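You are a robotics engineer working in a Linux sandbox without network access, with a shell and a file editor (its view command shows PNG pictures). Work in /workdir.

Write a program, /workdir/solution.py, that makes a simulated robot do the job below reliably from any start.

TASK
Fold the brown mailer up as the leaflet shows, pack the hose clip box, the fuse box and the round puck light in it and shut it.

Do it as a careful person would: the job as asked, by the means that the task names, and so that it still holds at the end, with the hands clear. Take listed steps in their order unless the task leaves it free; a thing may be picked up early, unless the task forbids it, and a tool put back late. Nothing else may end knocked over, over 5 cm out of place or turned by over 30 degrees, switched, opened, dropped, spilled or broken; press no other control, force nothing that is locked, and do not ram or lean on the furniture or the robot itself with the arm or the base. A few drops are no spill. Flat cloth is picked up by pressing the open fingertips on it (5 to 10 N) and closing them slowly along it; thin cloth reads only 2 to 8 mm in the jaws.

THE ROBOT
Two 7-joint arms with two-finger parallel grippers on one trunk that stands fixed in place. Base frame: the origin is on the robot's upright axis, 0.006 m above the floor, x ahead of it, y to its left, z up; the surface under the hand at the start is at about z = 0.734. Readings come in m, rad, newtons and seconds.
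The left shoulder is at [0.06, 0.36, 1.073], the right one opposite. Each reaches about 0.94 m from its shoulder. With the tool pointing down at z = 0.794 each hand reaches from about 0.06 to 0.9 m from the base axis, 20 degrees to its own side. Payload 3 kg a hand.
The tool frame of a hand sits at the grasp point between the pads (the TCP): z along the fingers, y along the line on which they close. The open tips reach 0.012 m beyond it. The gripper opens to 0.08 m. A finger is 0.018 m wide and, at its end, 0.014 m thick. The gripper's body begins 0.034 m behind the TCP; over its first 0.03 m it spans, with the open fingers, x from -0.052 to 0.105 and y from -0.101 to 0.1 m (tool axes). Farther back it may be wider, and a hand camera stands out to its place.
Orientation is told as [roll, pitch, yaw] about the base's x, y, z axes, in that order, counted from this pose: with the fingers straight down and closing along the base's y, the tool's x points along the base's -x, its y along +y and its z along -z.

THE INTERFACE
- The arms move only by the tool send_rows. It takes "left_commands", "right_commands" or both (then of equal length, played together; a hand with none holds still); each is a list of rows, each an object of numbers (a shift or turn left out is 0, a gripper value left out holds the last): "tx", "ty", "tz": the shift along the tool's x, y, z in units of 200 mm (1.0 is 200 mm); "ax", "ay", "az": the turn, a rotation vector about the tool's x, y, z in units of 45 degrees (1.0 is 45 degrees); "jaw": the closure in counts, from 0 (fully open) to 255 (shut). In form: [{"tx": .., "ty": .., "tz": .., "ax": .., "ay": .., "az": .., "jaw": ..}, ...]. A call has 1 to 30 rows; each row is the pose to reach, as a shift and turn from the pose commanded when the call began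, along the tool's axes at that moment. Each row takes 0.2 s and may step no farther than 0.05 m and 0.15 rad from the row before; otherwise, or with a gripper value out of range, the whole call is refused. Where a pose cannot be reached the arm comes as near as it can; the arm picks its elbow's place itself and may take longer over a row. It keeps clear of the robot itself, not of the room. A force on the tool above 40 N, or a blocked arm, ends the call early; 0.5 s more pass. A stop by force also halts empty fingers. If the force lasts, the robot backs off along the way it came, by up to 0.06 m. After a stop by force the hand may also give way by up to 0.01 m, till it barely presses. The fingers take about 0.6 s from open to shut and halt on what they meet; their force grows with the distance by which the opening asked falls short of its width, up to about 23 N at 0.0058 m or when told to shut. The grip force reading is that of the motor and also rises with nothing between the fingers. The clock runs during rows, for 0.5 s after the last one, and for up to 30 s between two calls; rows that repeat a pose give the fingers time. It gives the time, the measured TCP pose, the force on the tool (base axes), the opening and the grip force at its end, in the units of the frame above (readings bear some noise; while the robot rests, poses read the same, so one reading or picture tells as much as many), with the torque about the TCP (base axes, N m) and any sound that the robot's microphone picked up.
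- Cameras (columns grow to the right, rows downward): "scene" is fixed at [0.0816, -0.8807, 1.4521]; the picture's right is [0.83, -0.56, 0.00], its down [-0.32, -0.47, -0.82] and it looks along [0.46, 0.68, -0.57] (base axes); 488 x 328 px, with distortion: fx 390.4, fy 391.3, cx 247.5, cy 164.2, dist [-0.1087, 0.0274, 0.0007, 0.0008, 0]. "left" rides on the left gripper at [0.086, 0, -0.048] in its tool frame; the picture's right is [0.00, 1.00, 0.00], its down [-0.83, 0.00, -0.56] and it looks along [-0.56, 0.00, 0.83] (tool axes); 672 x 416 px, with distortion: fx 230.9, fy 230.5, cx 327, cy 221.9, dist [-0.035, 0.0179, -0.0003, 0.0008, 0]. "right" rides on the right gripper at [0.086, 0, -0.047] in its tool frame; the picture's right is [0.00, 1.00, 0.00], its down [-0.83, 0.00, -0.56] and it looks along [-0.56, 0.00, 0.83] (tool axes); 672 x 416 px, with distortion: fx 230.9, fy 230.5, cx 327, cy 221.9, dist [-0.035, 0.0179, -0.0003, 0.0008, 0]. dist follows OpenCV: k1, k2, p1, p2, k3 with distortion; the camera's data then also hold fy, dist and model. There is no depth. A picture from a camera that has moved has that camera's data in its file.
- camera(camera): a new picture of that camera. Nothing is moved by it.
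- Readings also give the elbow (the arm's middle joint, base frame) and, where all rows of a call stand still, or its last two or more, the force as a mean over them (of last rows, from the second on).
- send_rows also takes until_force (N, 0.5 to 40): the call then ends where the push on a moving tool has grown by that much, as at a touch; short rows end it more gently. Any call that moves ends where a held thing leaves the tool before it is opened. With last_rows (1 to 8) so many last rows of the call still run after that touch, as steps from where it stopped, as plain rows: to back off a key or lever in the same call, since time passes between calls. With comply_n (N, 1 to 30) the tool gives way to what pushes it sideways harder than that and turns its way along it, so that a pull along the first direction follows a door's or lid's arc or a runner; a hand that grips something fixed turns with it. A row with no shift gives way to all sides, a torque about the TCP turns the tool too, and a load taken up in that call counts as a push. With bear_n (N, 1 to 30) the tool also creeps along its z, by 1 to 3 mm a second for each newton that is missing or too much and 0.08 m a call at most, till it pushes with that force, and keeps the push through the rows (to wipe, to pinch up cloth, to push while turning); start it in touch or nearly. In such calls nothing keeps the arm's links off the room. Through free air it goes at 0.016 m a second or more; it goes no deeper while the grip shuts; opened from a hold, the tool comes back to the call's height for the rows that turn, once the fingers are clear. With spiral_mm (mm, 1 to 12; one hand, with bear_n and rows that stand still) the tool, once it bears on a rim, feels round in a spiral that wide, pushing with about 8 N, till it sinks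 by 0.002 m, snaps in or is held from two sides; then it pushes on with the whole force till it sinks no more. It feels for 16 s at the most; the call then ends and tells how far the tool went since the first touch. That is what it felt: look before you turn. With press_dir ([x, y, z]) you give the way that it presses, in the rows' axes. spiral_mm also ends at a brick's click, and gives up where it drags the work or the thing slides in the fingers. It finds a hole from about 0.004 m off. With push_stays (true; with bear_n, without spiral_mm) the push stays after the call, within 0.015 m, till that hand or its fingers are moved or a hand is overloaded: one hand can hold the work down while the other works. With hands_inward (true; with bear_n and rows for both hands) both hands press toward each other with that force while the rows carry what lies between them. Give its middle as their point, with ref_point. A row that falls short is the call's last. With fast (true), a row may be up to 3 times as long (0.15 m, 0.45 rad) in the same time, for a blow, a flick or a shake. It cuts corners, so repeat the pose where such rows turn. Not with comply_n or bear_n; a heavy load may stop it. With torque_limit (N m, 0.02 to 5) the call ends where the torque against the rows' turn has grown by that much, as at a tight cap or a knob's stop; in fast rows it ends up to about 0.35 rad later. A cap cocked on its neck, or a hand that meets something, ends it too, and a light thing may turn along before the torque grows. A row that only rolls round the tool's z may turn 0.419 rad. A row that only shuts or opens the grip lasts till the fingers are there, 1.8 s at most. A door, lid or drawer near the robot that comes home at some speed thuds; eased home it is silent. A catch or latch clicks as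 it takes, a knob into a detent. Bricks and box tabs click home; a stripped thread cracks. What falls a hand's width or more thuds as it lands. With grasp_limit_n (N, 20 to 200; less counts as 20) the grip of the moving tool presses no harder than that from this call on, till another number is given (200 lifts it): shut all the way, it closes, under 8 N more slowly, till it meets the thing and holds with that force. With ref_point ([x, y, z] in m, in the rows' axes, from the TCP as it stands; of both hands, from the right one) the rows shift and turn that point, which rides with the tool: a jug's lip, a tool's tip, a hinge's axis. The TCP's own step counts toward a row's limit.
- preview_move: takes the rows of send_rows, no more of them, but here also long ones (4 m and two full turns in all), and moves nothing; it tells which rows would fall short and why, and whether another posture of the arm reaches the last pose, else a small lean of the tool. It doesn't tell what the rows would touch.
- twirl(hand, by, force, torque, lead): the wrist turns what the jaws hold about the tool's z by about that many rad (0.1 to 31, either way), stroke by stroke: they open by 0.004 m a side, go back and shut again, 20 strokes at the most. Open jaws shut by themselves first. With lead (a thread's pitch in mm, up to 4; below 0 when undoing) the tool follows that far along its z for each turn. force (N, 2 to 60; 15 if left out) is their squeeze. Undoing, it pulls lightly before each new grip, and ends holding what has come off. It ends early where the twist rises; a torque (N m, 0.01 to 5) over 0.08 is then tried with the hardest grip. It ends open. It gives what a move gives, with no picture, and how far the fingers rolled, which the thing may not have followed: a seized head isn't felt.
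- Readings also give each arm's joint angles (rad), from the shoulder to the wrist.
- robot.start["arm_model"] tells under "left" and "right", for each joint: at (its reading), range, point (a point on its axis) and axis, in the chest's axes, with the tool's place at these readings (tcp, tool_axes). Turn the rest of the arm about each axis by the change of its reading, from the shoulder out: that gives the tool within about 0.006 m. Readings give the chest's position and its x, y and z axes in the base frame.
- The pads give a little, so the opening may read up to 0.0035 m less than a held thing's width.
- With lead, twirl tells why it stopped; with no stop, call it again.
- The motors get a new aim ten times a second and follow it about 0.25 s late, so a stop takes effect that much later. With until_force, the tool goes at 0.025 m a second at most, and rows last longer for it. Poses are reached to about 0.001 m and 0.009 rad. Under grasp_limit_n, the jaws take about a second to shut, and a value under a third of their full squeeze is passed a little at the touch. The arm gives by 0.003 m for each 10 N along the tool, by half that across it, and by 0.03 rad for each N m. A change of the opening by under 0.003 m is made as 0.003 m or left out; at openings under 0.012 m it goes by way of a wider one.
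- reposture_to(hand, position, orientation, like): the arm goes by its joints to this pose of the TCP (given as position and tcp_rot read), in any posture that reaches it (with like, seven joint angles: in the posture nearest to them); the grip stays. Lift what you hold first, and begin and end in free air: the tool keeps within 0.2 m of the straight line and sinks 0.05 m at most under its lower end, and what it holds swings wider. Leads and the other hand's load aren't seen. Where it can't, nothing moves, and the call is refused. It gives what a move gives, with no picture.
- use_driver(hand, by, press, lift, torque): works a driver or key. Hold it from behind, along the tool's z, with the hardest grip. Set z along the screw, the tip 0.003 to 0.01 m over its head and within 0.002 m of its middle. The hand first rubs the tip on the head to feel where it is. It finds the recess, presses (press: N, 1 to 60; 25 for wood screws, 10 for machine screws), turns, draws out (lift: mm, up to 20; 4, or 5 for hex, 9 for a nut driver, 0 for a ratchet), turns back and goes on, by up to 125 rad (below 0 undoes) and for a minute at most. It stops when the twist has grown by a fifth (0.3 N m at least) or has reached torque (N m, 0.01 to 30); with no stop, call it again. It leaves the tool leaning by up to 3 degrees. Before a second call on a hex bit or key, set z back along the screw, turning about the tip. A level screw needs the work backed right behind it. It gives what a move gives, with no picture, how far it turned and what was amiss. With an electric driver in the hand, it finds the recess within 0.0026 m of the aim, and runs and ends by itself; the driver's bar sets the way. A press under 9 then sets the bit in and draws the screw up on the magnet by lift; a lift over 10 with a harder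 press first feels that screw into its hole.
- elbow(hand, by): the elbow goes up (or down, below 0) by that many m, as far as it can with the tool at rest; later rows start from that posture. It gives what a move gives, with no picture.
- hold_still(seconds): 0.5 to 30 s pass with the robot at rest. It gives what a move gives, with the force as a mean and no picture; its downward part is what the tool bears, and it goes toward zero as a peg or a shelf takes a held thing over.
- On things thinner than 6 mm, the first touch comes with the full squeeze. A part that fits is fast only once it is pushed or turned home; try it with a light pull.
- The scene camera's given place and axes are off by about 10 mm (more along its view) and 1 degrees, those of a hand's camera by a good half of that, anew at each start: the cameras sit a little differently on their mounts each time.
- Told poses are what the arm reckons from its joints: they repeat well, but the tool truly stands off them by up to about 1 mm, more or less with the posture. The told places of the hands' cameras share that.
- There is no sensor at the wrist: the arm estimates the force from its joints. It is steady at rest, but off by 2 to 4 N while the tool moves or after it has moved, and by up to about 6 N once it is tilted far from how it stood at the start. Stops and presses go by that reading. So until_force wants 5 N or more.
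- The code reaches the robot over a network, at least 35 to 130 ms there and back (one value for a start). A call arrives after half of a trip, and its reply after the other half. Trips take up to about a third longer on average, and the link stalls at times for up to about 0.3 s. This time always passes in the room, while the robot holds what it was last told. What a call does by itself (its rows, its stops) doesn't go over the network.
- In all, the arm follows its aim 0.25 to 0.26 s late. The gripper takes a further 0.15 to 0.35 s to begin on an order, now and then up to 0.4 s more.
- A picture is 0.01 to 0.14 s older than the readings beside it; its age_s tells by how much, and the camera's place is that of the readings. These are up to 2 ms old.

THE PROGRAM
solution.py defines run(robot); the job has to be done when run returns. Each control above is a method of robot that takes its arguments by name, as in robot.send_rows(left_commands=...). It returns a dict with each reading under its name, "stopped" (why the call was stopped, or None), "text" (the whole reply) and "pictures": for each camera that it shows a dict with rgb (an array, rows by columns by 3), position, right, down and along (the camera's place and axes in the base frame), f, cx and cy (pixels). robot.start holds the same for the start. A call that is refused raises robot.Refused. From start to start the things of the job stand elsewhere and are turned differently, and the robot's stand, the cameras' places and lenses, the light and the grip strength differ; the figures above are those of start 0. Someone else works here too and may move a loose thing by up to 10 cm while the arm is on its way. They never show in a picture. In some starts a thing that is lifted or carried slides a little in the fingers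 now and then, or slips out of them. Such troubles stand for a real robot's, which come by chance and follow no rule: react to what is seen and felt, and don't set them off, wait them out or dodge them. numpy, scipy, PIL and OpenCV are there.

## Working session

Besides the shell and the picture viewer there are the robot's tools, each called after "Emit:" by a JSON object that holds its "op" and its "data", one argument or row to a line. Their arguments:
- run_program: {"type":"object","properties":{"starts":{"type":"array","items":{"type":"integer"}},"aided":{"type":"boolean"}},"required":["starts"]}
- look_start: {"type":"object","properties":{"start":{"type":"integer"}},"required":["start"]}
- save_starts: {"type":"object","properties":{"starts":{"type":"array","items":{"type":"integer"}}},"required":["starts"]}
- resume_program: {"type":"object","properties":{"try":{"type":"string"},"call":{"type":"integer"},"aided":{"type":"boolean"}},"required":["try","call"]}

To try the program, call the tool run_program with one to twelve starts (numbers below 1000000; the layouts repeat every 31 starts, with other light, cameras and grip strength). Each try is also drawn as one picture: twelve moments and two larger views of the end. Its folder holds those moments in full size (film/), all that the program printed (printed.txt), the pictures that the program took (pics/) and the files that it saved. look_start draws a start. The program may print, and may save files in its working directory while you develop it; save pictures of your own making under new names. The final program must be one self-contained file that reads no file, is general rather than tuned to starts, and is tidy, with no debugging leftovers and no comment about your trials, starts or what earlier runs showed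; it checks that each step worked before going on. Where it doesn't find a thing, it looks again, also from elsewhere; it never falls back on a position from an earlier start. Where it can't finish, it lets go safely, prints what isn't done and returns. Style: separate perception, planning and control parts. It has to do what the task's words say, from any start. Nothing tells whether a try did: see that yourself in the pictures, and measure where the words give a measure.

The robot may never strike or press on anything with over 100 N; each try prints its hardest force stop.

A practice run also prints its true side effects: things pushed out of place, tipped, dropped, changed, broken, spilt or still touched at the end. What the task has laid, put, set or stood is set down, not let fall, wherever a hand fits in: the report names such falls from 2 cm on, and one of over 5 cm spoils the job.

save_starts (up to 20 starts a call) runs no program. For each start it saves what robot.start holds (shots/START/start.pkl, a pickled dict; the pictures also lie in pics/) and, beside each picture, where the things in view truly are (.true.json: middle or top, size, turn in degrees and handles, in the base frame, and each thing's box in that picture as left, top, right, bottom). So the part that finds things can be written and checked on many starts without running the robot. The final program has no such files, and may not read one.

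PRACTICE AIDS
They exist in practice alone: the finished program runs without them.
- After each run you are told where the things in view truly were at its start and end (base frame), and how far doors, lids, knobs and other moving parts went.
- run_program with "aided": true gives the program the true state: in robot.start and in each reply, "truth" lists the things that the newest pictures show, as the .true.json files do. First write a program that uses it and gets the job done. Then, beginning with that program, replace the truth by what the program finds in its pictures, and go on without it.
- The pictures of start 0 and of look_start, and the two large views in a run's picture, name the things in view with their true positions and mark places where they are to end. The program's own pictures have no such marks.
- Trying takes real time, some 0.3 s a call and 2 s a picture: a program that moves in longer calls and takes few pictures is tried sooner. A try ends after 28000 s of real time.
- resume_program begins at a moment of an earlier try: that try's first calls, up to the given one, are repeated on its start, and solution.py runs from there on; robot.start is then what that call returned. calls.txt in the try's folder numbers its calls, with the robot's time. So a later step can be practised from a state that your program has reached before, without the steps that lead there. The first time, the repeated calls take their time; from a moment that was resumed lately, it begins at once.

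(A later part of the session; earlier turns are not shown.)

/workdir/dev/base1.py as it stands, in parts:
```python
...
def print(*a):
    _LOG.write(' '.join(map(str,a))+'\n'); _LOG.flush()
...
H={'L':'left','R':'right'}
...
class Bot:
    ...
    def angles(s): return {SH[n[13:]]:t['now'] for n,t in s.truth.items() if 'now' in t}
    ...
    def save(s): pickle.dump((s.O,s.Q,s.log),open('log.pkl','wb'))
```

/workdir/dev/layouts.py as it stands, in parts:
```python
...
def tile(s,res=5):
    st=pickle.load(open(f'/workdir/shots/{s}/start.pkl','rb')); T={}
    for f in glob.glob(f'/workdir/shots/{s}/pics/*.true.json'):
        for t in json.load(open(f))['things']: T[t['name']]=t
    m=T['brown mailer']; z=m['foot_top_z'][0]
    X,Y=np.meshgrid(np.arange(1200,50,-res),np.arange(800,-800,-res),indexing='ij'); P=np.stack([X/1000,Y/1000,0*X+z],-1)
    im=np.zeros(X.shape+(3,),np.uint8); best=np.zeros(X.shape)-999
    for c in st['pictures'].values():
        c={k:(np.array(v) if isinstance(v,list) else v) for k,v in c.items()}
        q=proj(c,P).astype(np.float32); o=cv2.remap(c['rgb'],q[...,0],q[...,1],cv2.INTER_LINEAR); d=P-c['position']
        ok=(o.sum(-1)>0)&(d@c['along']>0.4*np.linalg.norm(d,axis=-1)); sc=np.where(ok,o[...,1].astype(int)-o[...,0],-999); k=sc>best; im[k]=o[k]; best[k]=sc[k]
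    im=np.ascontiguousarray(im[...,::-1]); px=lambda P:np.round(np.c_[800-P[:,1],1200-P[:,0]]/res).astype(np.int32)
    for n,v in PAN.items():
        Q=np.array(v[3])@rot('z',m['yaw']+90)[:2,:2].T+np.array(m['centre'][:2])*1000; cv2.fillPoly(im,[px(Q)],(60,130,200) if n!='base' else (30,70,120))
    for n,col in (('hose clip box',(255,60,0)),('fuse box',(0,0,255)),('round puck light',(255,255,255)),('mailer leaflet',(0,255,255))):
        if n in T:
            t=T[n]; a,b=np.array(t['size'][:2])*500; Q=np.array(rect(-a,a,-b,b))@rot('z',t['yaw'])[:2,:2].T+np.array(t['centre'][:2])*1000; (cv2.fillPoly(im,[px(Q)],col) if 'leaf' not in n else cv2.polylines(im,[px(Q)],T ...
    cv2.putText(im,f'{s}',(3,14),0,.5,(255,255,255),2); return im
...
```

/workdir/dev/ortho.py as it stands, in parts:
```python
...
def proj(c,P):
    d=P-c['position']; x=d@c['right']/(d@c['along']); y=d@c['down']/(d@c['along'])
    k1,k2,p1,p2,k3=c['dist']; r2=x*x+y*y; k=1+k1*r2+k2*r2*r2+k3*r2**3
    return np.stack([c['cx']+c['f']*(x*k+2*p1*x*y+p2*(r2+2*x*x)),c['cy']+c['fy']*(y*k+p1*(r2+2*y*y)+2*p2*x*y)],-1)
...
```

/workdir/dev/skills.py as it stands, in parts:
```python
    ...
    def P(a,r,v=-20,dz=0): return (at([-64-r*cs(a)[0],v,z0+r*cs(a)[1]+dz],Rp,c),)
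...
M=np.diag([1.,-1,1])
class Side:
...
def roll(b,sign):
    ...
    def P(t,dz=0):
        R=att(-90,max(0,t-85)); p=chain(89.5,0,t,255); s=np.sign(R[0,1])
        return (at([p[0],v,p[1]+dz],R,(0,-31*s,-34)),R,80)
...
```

View /workdir/pics/lay1.png

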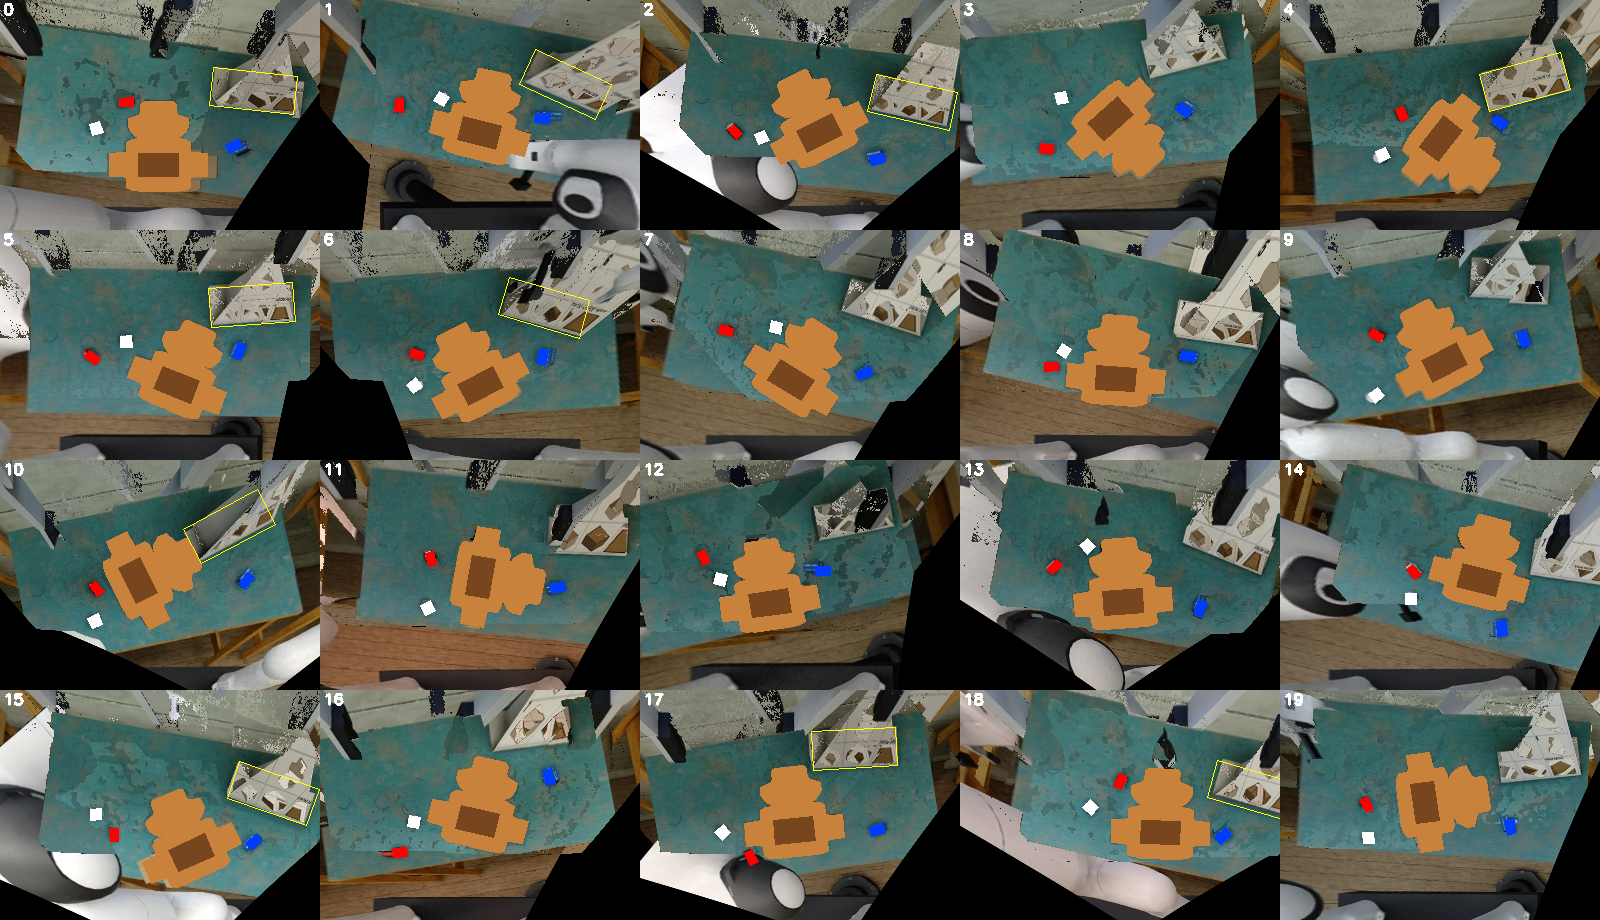

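View /workdir/pics/lay2.png

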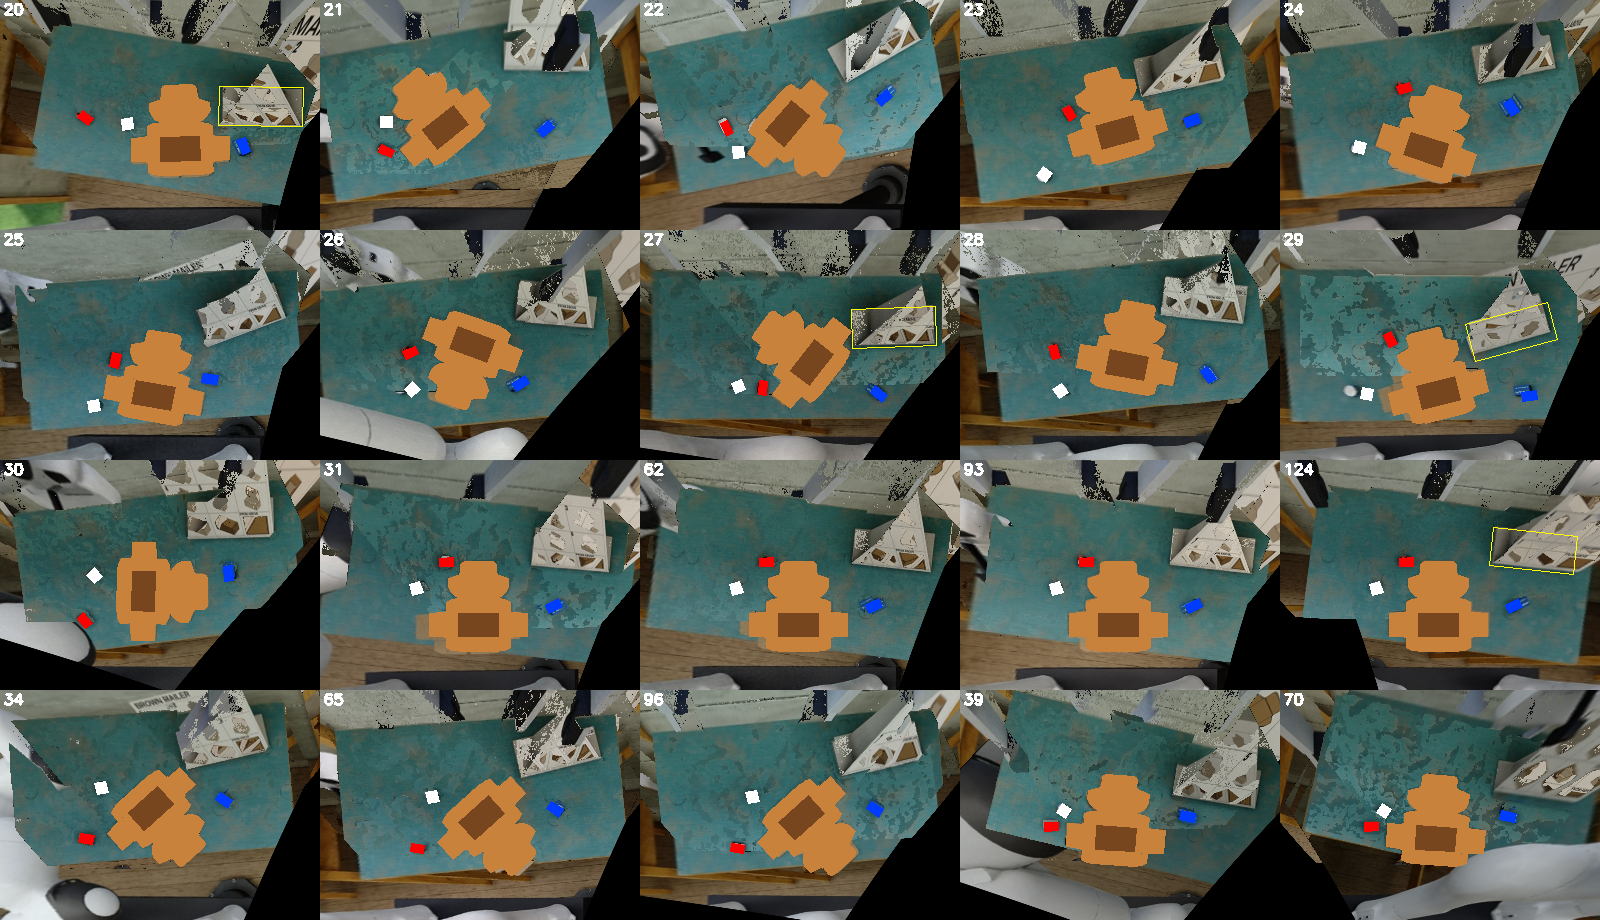

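```bash
cd /workdir && cat > /tmp/c.py <<'E'
import sys,json,pickle,glob,numpy as np,cv2; sys.path.insert(0,'dev')
from ortho import proj
np.set_printoptions(precision=2,suppress=True,linewidth=200)
S=set(); D={}
for d in glob.glob('shots/*'):
    st=pickle.load(open(d+'/start.pkl','rb'))
    for cam in ('left','right'):
        c={k:(np.array(v) if isinstance(v,list) else v) for k,v in st['pictures'][cam].items()}
        for t in json.load(open(f'{d}/pics/000_{cam}.true.json'))['things']:
            if 'size' in t: S.add((t['name'],tuple(t['size'])))
            if t['name'] in('brown mailer','hose clip box','fuse box','round puck light'):
                for n,off in ((t['name'],0),('table',.06)):
                    if n=='table' and 'mail' in t['name']: continue
                    q=proj(c,np.array([t['centre'][0],t['centre'][1]+off*np.sign(t['centre'][1]),t['foot_top_z'][1]])).astype(int)
                    if 8<q[0]<660 and 8<q[1]<400:
                        D.setdefault(n,[]).append(np.median(c['rgb'][q[1]-6:q[1]+7,q[0]-6:q[0]+7].reshape(-1,3),0))
print(S)
for n,v in D.items():
    v=np.array(v)+8.; f=np.c_[v[:,1],np.log(v[:,0]/v[:,1]),np.log(v[:,2]/v[:,1])]
    print(n,len(v)); print(np.percentile(f,[0,10,50,90,100],axis=0).T)
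O,Q,S=pickle.load(open('runs/050_start29/shots.pkl','rb'))
ims=[]
for i in (0,1,4,7):
    im=S[i][2]['rgb']; v=cv2.GaussianBlur(im.astype(np.float32),(0,0),1)+8; a=np.log(v[...,0]/v[...,1])
    ims.append(np.hstack([im[...,::-1],cv2.applyColorMap(np.clip(128+a*200,0,255).astype(np.uint8),cv2.COLORMAP_JET)])[::-1,::-1])
cv2.imwrite('pics/a.png',np.vstack(ims))
E
python3 /tmp/c.py
```

```text
{('brown mailer inside', (0.162, 0.101)), ('mailer leaflet', (0.42, 0.193, 0.265)), ('round puck light', (0.056, 0.056, 0.018)), ('brown mailer', (0.206, 0.128, 0.003)), ('hose clip box', (0.075, 0.046, 0.019)), ('fuse box', (0.068, 0.042, 0.018))}
brown mailer 79
[[ 92.   108.   128.   147.4  163.  ]
 [  0.12   0.14   0.17   0.2    0.22]
 [ -0.41  -0.37  -0.33  -0.28  -0.26]]
fuse box 69
[[30.   35.8  43.   63.   88.  ]
 [ 0.76  1.09  1.3   1.47  1.62]
 [-0.23 -0.18 -0.13 -0.08 -0.02]]
table 159
[[ 54.    90.   107.   124.6  145.  ]
 [ -0.64  -0.54  -0.4   -0.27   1.29]
 [ -0.12  -0.07  -0.03   0.01   0.05]]
round puck light 59
[[ 79.   179.   203.   224.6  235.  ]
 [ -0.48  -0.02   0.     0.03   0.06]
 [ -0.07  -0.05  -0.03  -0.01   0.07]]
hose clip box 41
[[ 55.    73.    82.    99.   105.  ]
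 [ -1.02  -0.91  -0.8   -0.6   -0.52]
 [  0.4    0.43   0.48   0.51   0.54]]
```

View /workdir/pics/a.png

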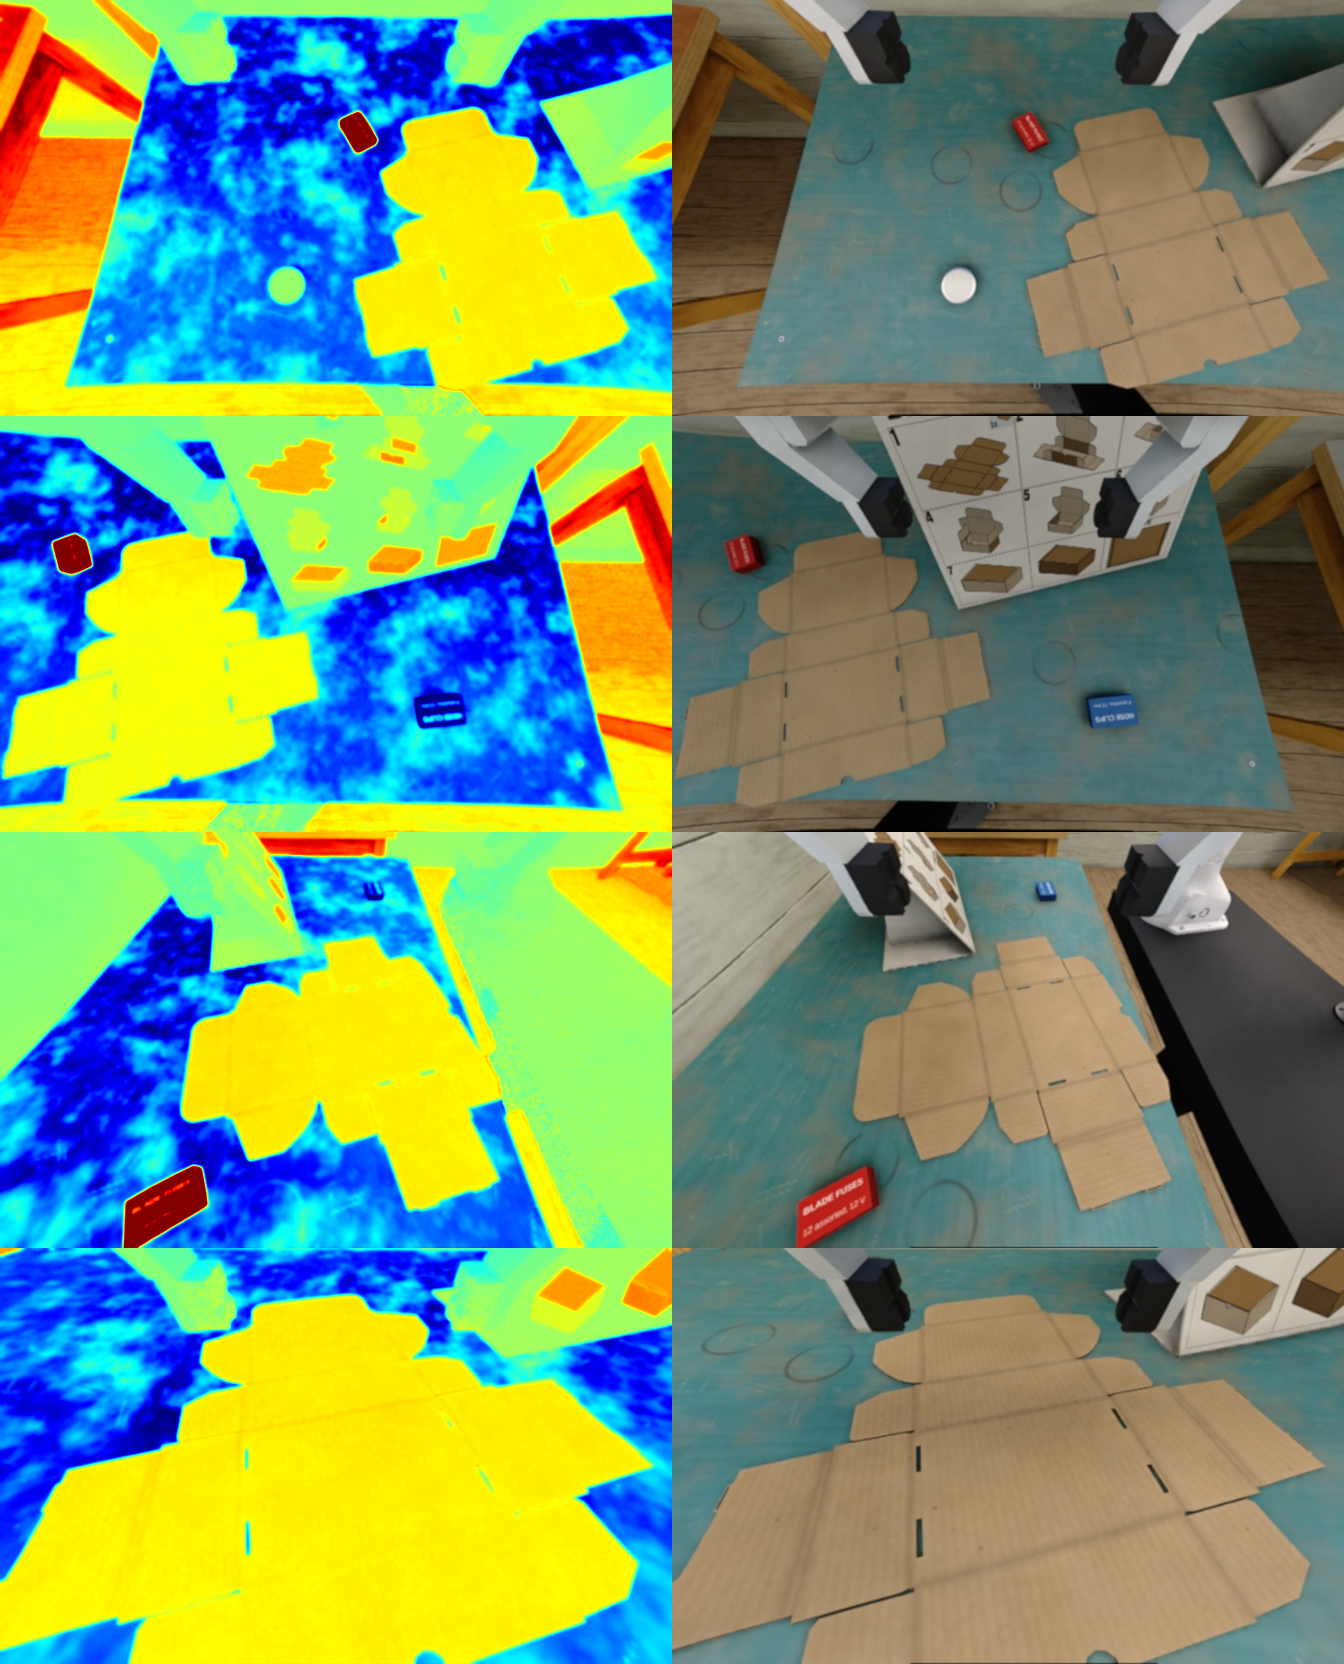

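```bash
mkdir -p /workdir/src && cd /workdir && cat > src/a_geometry.py <<'E'
"""Fold a roll-end mailer, pack three things in it and shut it.

Lengths are in mm and angles in degrees. The mailer's frame lies on the table under the middle of its
base: u points toward the lid, v to the left, z up.
"""
import itertools
import math
from collections import namedtuple

import cv2
import numpy as np
from scipy.spatial.transform import Rotation

# ======================================================================================================
# Geometry: the mailer, the things to pack, the hand
# ======================================================================================================

LEFT, RIGHT = "left", "right"
HANDS = (LEFT, RIGHT)
SIGN = {LEFT: 1, RIGHT: -1}
OTHER = {LEFT: RIGHT, RIGHT: LEFT}
FINGERS_DOWN = np.diag([-1.0, 1.0, -1.0])
MIRROR = np.diag([1.0, -1.0, 1.0])
TIP, FINGER, OPEN = 12, 14, 80  # the tips' reach beyond the TCP, a finger's thickness, the full opening
CARD = 3

# A hand's waypoint; what is None stays as it is.
Pose = namedtuple("Pose", "place axes gap", defaults=(None, None, None))


def vec(*values):
    return np.array(values, float)


def heading(angle):
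    return vec(math.cos(math.radians(angle)), math.sin(math.radians(angle)))


def turn(axis, angle):
    """The rotation about coordinate axis 0, 1 or 2."""
    c, s = heading(angle)
    i, j = (axis + 1) % 3, (axis + 2) % 3
    matrix = np.eye(3)
    matrix[i, i], matrix[i, j], matrix[j, i], matrix[j, j] = c, -s, s, c
    return matrix


def wrap(angle, period=360):
    return (angle + period / 2) % period - period / 2


def attitude(yaw=0, lean_u=0, lean_v=0):
    """Tool axes: fingers down, turned by yaw (0: camera toward -u), then pointing toward +u and +v."""
    return Rotation.from_rotvec(np.radians([lean_v, -lean_u, 0])).as_matrix() @ turn(2, yaw) @ FINGERS_DOWN


def put(spot, target, axes, gap):
    """The waypoint that brings a spot of the hand (tool axes) to the target."""
    return Pose(vec(*target) - axes @ vec(*spot), axes, gap)


class Frame:
    """A level frame on the table."""

    def __init__(self, x=0, y=0, yaw=0, z=0):
        self.origin, self.yaw, self.axes = vec(x, y, z), yaw, turn(2, yaw)

    @classmethod
    def of(cls, state):
        return cls(state["x"], state["y"], state["yaw"], state["z"])

    def outward(self, points):
        return np.asarray(points, float) @ self.axes.T + self.origin

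    def inward(self, points):
        return (np.asarray(points, float) - self.origin) @ self.axes


def rectangle(u0, u1, v0, v1):
    return [(u0, v0), (u1, v0), (u1, v1), (u0, v1)]


def prism(outline, bottom, top):
    return np.array([(u, v, z) for u, v in outline for z in (bottom, top)], float)


def _panels():
    """Each panel of the flat blank: the panel it hangs on, its crease's axis, sense and place, its corners."""
    tuck = [(256.7, 88), (299, 88), (306.7, 86.5), (313, 82), (317.5, 75.7), (319, 68)]
    ear = [(66, 100), (66, 158), (70, 162), (114, 162), (127, 136), (130, 100)]
    wing = [(135, 92), (137, 104), (146, 121), (162, 136), (188, 152), (230, 152), (251, 92)]
    panels = {
        "front wall": ("base", 1, 1, (-64, 0), rectangle(-131.5, -64, -100, 100)),
        "back wall": ("base", 1, -1, (64, 0), rectangle(64, 132, -100, 100)),
        "lid": ("back wall", 1, -1, (132, 0), rectangle(132, 256.7, -92, 92)),
        "tuck": ("lid", 1, -1, (256.7, 0), tuck + [(u, -v) for u, v in tuck]),
    }
    for side, s in SIGN.items():
        for name, parent, crease, outline in (
            ("front ear", "front wall", 100, [(-u, v) for u, v in ear]),
            ("back ear", "back wall", 100, ear),
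            ("outer wall", "base", 103.4, rectangle(-64, 64, 103.4, 171.3)),
            ("wall top", f"{side} outer wall", 171.3, rectangle(-60, 60, 171.3, 178)),
            ("inner wall", f"{side} wall top", 178, [(-60, 178), (60, 178), (57, 245), (-57, 245)]),
            ("wing", "lid", 92, wing),
        ):
            panels[f"{side} {name}"] = (parent, 0, s, (0, s * crease), [(u, s * v) for u, v in outline])
    return {name: (parent, axis, sense, vec(*place, CARD / 2), prism(outline, 0, CARD))
            for name, (parent, axis, sense, place, outline) in panels.items()}


PANELS = _panels()
BASE = prism(rectangle(-64, 64, -103.4, 103.4), 0, CARD)


def mailer_solids(state):
    """The corners of each panel, for a state that holds x, y, z, yaw and the creases' angles."""
    frame = Frame.of(state)
    placed, solids = {"base": (frame.axes, frame.origin)}, [frame.outward(BASE)]
    for name, (parent, axis, sense, crease, corners) in PANELS.items():
        axes, origin = placed[parent]
        fold = turn(axis, sense * state[name])
        placed[name] = axes, origin = axes @ fold, origin + axes @ (crease - fold @ crease)
        solids.append(corners @ axes.T + origin)
    return solids


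class Thing(namedtuple("Thing", "name colour length width height round")):
    def solids(self, state):
        if self.round:
            outline = [self.width / 2 * heading(a) for a in range(0, 360, 20)]
        else:
            outline = rectangle(-self.length / 2, self.length / 2, -self.width / 2, self.width / 2)
        return [Frame.of(state).outward(prism(outline, 0, self.height))]


HOSE_CLIPS = Thing("hose clip box", "blue", 75, 46, 19, False)
FUSES = Thing("fuse box", "red", 68, 42, 18, False)
PUCK = Thing("round puck light", "white", 56, 56, 18, True)
THINGS = (HOSE_CLIPS, PUCK, FUSES)


E
cat > src/b_perception.py <<'E'
# ======================================================================================================
# Perception: outlines of known shapes, fitted to the colours in the hand cameras' pictures
# ======================================================================================================


class View:
    """One picture of a hand camera, freed of distortion and sorted by colour."""

    def __init__(self, hand, picture, mount, fingers):
        self.hand, self.mount = hand, mount
        self.place = 1000 * vec(*picture["position"])
        self.axes = np.array([picture["right"], picture["down"], picture["along"]], float).T
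        self.focal, self.middle = vec(picture["f"], picture.get("fy", picture["f"])), vec(picture["cx"], picture["cy"])
        lens = np.vstack([np.c_[np.diag(self.focal), self.middle], (0, 0, 1)])
        rgb = cv2.undistort(np.float32(picture["rgb"]), lens, vec(*picture.get("dist", (0, 0, 0, 0))))
        red, green, blue = cv2.split(cv2.GaussianBlur(rgb, (0, 0), 0.8) + 8)
        r, b = np.log(red / green), np.log(blue / green)
        clear = (green > 20) & (cv2.dilate(self.render(fingers), np.ones((15, 15), np.uint8)) == 0)
        table = clear & (r < -0.06) & (b > -0.22) & (b < 0.16) & (b < -r * 0.6)
        top = self._table_top(table & (r < -0.2))
        card = clear & (r > 0.07) & (r < 0.4) & (b < -0.15)
        self.masks = {"table": table, "card": card, "clear": clear,
                      "red": top & clear & (r > 0.65) & (b > -0.45),
                      "blue": top & clear & (b > 0.27) & (r < -0.3),
                      "white": top & clear & (abs(r) < 0.09) & (abs(b + 0.02) < 0.12)}
        self.green = green
        self.warmth = cv2.GaussianBlur(rgb[..., 0] - rgb[..., 2], (0, 0), 0.6)
        self.vote = np.float32(card & top) - table

    @staticmethod
    def _table_top(teal):
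        count, labels, stats, _ = cv2.connectedComponentsWithStats(cv2.erode(np.uint8(teal), np.ones((3, 3))))
        large = stats[:, cv2.CC_STAT_AREA] > 400
        large[0] = False
        top = np.zeros(teal.shape, np.uint8)
        if large.any():
            cv2.fillConvexPoly(top, cv2.convexHull(cv2.findNonZero(np.uint8(large[labels]))), 1)
        return top > 0

    def pose(self, mount=None):
        """The camera's place and axes, corrected for how it sits on its mount (3 shifts, 3 turns)."""
        mount = self.mount if mount is None else mount
        return self.place + self.axes @ mount[:3], self.axes @ cv2.Rodrigues(np.radians(mount[3:]))[0]

    def project(self, points, mount=None):
        """Pixels and depths of points in the base frame."""
        place, axes = self.pose(mount)
        local = (points - place) @ axes
        return self.middle + self.focal * local[..., :2] / np.maximum(local[..., 2:], 5), local[..., 2]

    def on_level(self, pixels, z):
        """Where the pixels' rays meet the level z."""
        place, axes = self.pose()
        rays = np.c_[(pixels - self.middle) / self.focal, np.ones(len(pixels))] @ axes.T
        return place + rays * (z - place[2]) / np.minimum(rays[:, 2:], -1e-3)

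    def render(self, solids):
        mask = np.zeros(PICTURE, np.uint8)
        pixels = np.int32(8 * self.project(np.vstack(solids))[0])
        for part in np.split(pixels, np.cumsum([len(s) for s in solids])[:-1]):
            cv2.fillConvexPoly(mask, cv2.convexHull(part), 1, shift=3)
        return mask

    def edge_images(self, colour):
        """What lies inside an outline of that colour, what lies outside, and what falls across it."""
        inside = self.masks[colour]
        if colour == "card":
            return np.float32(inside), np.float32(self.masks["table"]), self.warmth
        return np.float32(inside), np.float32(self.masks["clear"] & ~inside), cv2.GaussianBlur(np.float32(inside), (0, 0), 1)


PICTURE = (416, 672)


def sample(image, pixels):
    return cv2.remap(image, np.float32(pixels[..., 0]), np.float32(pixels[..., 1]), cv2.INTER_LINEAR)


def outline_samples(view, solids):
    """Points on the solids' common outline: as weights of their corners, and with outward normals."""
    corners = np.vstack(solids)
    pixels, depths = view.project(corners)
    weights, normals, hulls, first = [], [], [], 0
    for solid in solids:
        ring = first + cv2.convexHull(np.float32(pixels[first:first + len(solid)]), returnPoints=False).ravel()
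        first += len(solid)
        runs = pixels[np.roll(ring, -1)] - pixels[ring]
        lengths = np.linalg.norm(runs, axis=1) + 1e-9
        outward = np.c_[runs[:, 1], -runs[:, 0]] / lengths[:, None]
        hulls.append((outward, (outward * pixels[ring]).sum(1)))
        for a, b, length, normal in zip(ring, np.roll(ring, -1), lengths, outward):
            count = min(round(length / 6), 30) if min(depths[a], depths[b]) > 20 else 0
            block = np.zeros((count, len(corners)))
            block[:, a] = (np.arange(count) + 0.5) / max(count, 1)
            block[:, b] = 1 - block[:, a]
            weights.append(block)
            normals.append(np.tile(normal, (count, 1)))
    weights, normals = np.vstack(weights), np.vstack(normals)
    spots = view.project(weights @ corners)[0]
    keep = ((spots > 4) & (spots < vec(*view.vote.shape[::-1]) - 5)).all(1)
    for (outward, offsets), reach in itertools.product(hulls, (0.5, 4)):
        keep &= ((spots + reach * normals) @ outward.T - offsets).max(1) > 0
    return weights[keep], spots[keep], normals[keep]


def find_edges(images, spots, normals, reach):
    """How far along each normal the nearest edge lies (nan: none), and whether the spot is in plain sight."""
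    steps = np.arange(-reach - 3, reach + 3.1, 0.5)
    inside, outside, level = (sample(i, spots[:, None] + steps[:, None] * normals[:, None]) for i in images)
    slope = level[:, 4:-6] - level[:, 6:-4]
    before, peak, after = slope[:, :-2], slope[:, 1:-1], slope[:, 2:]
    edge = (peak >= before) & (peak > after) & (inside[:, :-12] > 0.5) & (outside[:, 12:] > 0.5)
    edge &= peak > 0.15 * (level[:, :-12] - level[:, 12:])
    places = steps[6:-6] + 0.25 * (after - before) / np.maximum(2 * peak - before - after, 1e-6)
    nearest = np.where(edge, abs(places), np.inf).argmin(1)
    found = np.where(edge.any(1), places[np.arange(len(spots)), nearest], np.nan)
    known = (inside + outside)[:, len(steps) // 2 + np.array([-6, 6])] > 0.5
    return found, known.all(1)


Fit = namedtuple("Fit", "state doubt mounts matched share")


def fit_outline(solids, guess, slack, views, colour="card", calibrate=False, prior=None):
    """Fit the values named in slack (each with its expected spread), and if asked the cameras' mounts."""
    names, prior = list(slack), prior or guess
    images = [view.edge_images(colour) for view in views]
    extra = [0.0] * (12 if calibrate else 0)
    values, expected = vec(*(guess[n] for n in names), *extra), vec(*(prior[n] for n in names), *extra)
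    spread = vec(*slack.values(), *([6, 6, 8, 0.7, 0.7, 0.7] * 2)[:len(extra)])

    def unpack(v):
        return {**guess, **dict(zip(names, v))}, dict(zip(HANDS, v[len(names):].reshape(-1, 6)))

    def across(v, edges):
        state, mounts = unpack(v)
        corners = np.vstack(solids(state))
        return np.concatenate([(view.project(w @ corners, mounts.get(view.hand))[0] * n).sum(1) for view, w, n in edges])

    for reach in (16, 12, 8, 5, 3, 3):
        state, mounts = unpack(values)
        edges, targets, in_sight = [], [], 0
        for view, image in zip(views, images):
            view.mount[:] = mounts.get(view.hand, view.mount)
            weights, spots, normals = outline_samples(view, solids(state))
            if len(spots):
                found, known = find_edges(image, spots, normals, reach)
                hit = ~np.isnan(found)
                edges.append((view, weights[hit], normals[hit]))
                targets.append(((spots * normals).sum(1) + found)[hit])
                in_sight += (known | hit).sum()
        if sum(map(len, targets)) < 6:
            return Fit(guess, slack, {}, 0, 0.0)
        targets = np.concatenate(targets)
        error = targets - across(values, edges)
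        slopes = np.array([(across(values + 0.01 * d, edges) - targets + error) / 0.01 for d in np.eye(len(values))]).T
        step = np.zeros(len(values))
        for _ in range(4):
            trust = 1 / (1 + ((error - slopes @ step) / (reach / 4)) ** 2)
            normal = slopes.T * trust @ slopes + np.diag(spread ** -2)
            step = np.linalg.solve(normal, slopes.T * trust @ error + (expected - values) / spread ** 2)
        values = values + step
    matched = int((abs(error - slopes @ step) < 1.5).sum())
    state, mounts = unpack(values)
    return Fit(state, dict(zip(names, np.sqrt(np.diag(np.linalg.inv(normal))))), mounts, matched, matched / in_sight)


def climb(guess, slack, views):
    """Move the values named in slack till the mailer's model covers most card and least table."""
    def score(state):
        solids = mailer_solids(state)
        cover = sum(view.vote[view.render(solids) > 0].sum() for view in views)
        return cover - 60 * sum(abs(state[name] - guess[name]) / slack[name] for name in slack)

    state, best = guess, score(guess)
    for scale in (1, 0.5, 0.2, 0.08):
        better = True
        while better:
            better = False
            for name, way in itertools.product(slack, (1, -1)):
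                trial = {**state, name: state[name] + way * scale * slack[name]}
                value = score(trial)
                if value > best:
                    state, best, better = trial, value, True
    return best, state


E
cat > /tmp/t.py <<'E'
exec(open('src/a_geometry.py').read()+open('src/b_perception.py').read())
import pickle,time
np.set_printoptions(precision=2,suppress=True,linewidth=200)
def fingers(p,R,g=80):
    return [np.vstack([prism(rectangle(-11,11,s*(g/2-1),s*(g/2+16)),-6,13),prism(rectangle(-12,12,s*(g/2-1),s*(g/2+28)),-36,-34)])@R.T+p for s in (1,-1)]
ALL=[]
for n in (8,22,26,29):
    O,Q,S=pickle.load(open(f'runs/050_start{n}/shots.pkl','rb')); M={h:np.zeros(6) for h in HANDS}; H={'L':LEFT,'R':RIGHT}
    V=[View(H[h],c,M[H[h]],fingers(p*1000,R)) for _,h,c,(p,R),_ in S]
    t=time.time(); g=dict.fromkeys(PANELS,0.)
    _,st=max((climb({**g,'x':550-75*heading(a)[0],'y':-75*heading(a)[1],'z':740,'yaw':a},dict(x=50,y=50,yaw=20),V[:2]) for a in range(0,360,45)),key=lambda r:r[0])
    print(n,'true',O*1000,math.degrees(math.atan2(Q[1,0],Q[0,0])),'climb',[st[k] for k in('x','y','yaw')],time.time()-t)
    for sub in (range(14),(0,1,2,4,5,8,10,11),(0,1,3,5,6,9,11,12)):
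        f=fit_outline(mailer_solids,st,dict(x=20,y=20,z=20,yaw=5),[V[i] for i in sub],calibrate=True)
        print(vec(*(f.state[k] for k in 'xyz'))-O*1000,round(f.state['yaw'],2),vec(*f.doubt.values()),f.matched,round(f.share,2),*f.mounts.values(),round(time.time()-t,1))
        if len(sub)==14:
            for v in V:
                w,sp,nr=outline_samples(v,mailer_solids(f.state)); fo,_=find_edges(v.edge_images('card'),sp,nr,5); P=w@np.vstack(mailer_solids(f.state))
                for p,a in zip(P[~np.isnan(fo)],(sp+nr*fo[:,None])[~np.isnan(fo)]): ALL.append(Frame.of(f.state).inward(v.on_level(a[None],p[2]))[0])
im=np.full((260*4,460*4,3),255,np.uint8); px=lambda P:np.int32(np.c_[(P[:,0]+136)*4,(255-abs(P[:,1]))*4])
for u in range(-130,325,10): cv2.line(im,((u+136)*4,0),((u+136)*4,1040),(225,225,225)); cv2.putText(im,str(u),((u+136)*4-12,10),0,.35,(0,0,0))
for v in range(0,255,10): cv2.line(im,(0,(255-v)*4),(1840,(255-v)*4),(225,225,225)); cv2.putText(im,str(v),(1000,(255-v)*4+3),0,.35,(0,0,0))
for p in px(np.array(ALL)): im[min(p[1],1039),min(p[0],1839)]=(255,0,0)
for s in mailer_solids({**g,'x':0,'y':0,'z':0,'yaw':0}): cv2.polylines(im,[cv2.convexHull(np.int32(np.c_[(s[:,0]+136)*4,(255-s[:,1])*4]))],True,(0,0,255))
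cv2.imwrite('pics/a.png',im); np.save('/tmp/all.npy',ALL)
E
python3 /tmp/t.py
```

```text
8 true [458.91  24.05 744.  ] -3.7740366862427157 climb [np.float64(454.0), np.float64(25.0), -4.0] 0.31217527389526367
[0.4  1.49 2.62] -3.87 [0.07 0.08 0.32 0.04] 1816 0.72 [-2.31  7.31  1.28  0.    0.21  0.02] [-2.14 -2.71 14.14 -0.66 -0.74  0.43] 0.9
[0.59 1.03 3.01] -3.85 [0.11 0.11 0.45 0.06] 1052 0.79 [-1.29  7.92  0.9   0.03  0.07  0.05] [-1.06 -1.81 14.02 -0.55 -0.84  0.5 ] 1.3
[0.13 1.39 4.05] -3.89 [0.1  0.11 0.66 0.05] 1076 0.76 [-2.32  7.95 -0.13 -0.01  0.13  0.11] [-1.64 -2.2  12.83 -0.7  -0.78  0.42] 1.6
22 true [584.95  63.11 734.  ] -130.9099844436077 climb [np.float64(593.033008588991), np.float64(69.03300858899107), 229.0] 0.34485507011413574
[0.88 0.39 0.43] 229.24 [0.09 0.08 0.35 0.04] 1874 0.75 [-5.98 -1.39 -7.82  0.64 -0.29  0.28] [-8.14 -2.6  -1.35  0.78  0.36 -0.02] 0.8
[ 1.24  0.05 -0.14] 228.95 [0.15 0.15 0.53 0.06] 1032 0.81 [-6.68 -1.2  -7.35  0.65 -0.21  0.41] [-7.7  -3.38 -1.31  0.73  0.3   0.1 ] 1.2
[0.61 0.48 0.69] 229.16 [0.12 0.11 0.68 0.05] 1021 0.75 [-6.02 -1.25 -7.64  0.64 -0.3   0.39] [-8.54 -2.74 -1.88  0.76  0.41  0.02] 1.5
26 true [629.04  40.07 740.  ] 159.97467633962464 climb [np.float64(635.0), np.float64(38.99999999999999), 160] 0.34220170974731445
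[0.21 0.11 0.14] 159.98 [0.06 0.09 0.26 0.04] 2254 0.92 [-3.24 -1.76  3.6   0.55 -0.16  0.05] [  6.92  -1.71 -10.2    0.42  -0.3    0.71] 0.8
[ 0.63 -0.2   1.5 ] 159.97 [0.1  0.14 0.45 0.05] 1246 0.95 [-3.03 -0.49  2.41  0.63 -0.17  0.03] [  7.54  -1.69 -11.41   0.39  -0.37   0.71] 1.2
[ 0.25 -0.13 -0.05] 159.92 [0.08 0.12 0.5  0.04] 1340 0.94 [-2.68 -2.89  3.8   0.4  -0.21  0.02] [ 6.57 -3.04 -9.95  0.25 -0.28  0.72] 1.5
29 true [389.23  10.09 747.  ] 13.559817893174596 climb [np.float64(386.0), np.float64(14.0), 13.6] 0.37508177757263184
[-0.31 -1.03 -1.43] 13.68 [0.06 0.08 0.26 0.03] 2144 0.83 [-2.39 -7.99 11.34 -0.1  -0.32  0.06] [-4.84  0.6   1.11 -0.33  0.05 -0.18] 0.9
[ 0.25 -0.33  1.4 ] 13.58 [0.1  0.11 0.43 0.04] 1265 0.91 [-1.43 -5.7   8.37  0.07 -0.36  0.06] [-5.71  2.91 -1.4  -0.19  0.18 -0.17] 1.3
[-0.22 -0.58 -1.59] 13.65 [0.08 0.11 0.51 0.04] 1252 0.86 [-2.53 -9.36 10.93 -0.28 -0.33  0.16] [-5.72 -0.26  1.16 -0.47  0.15 -0.21] 1.6
```

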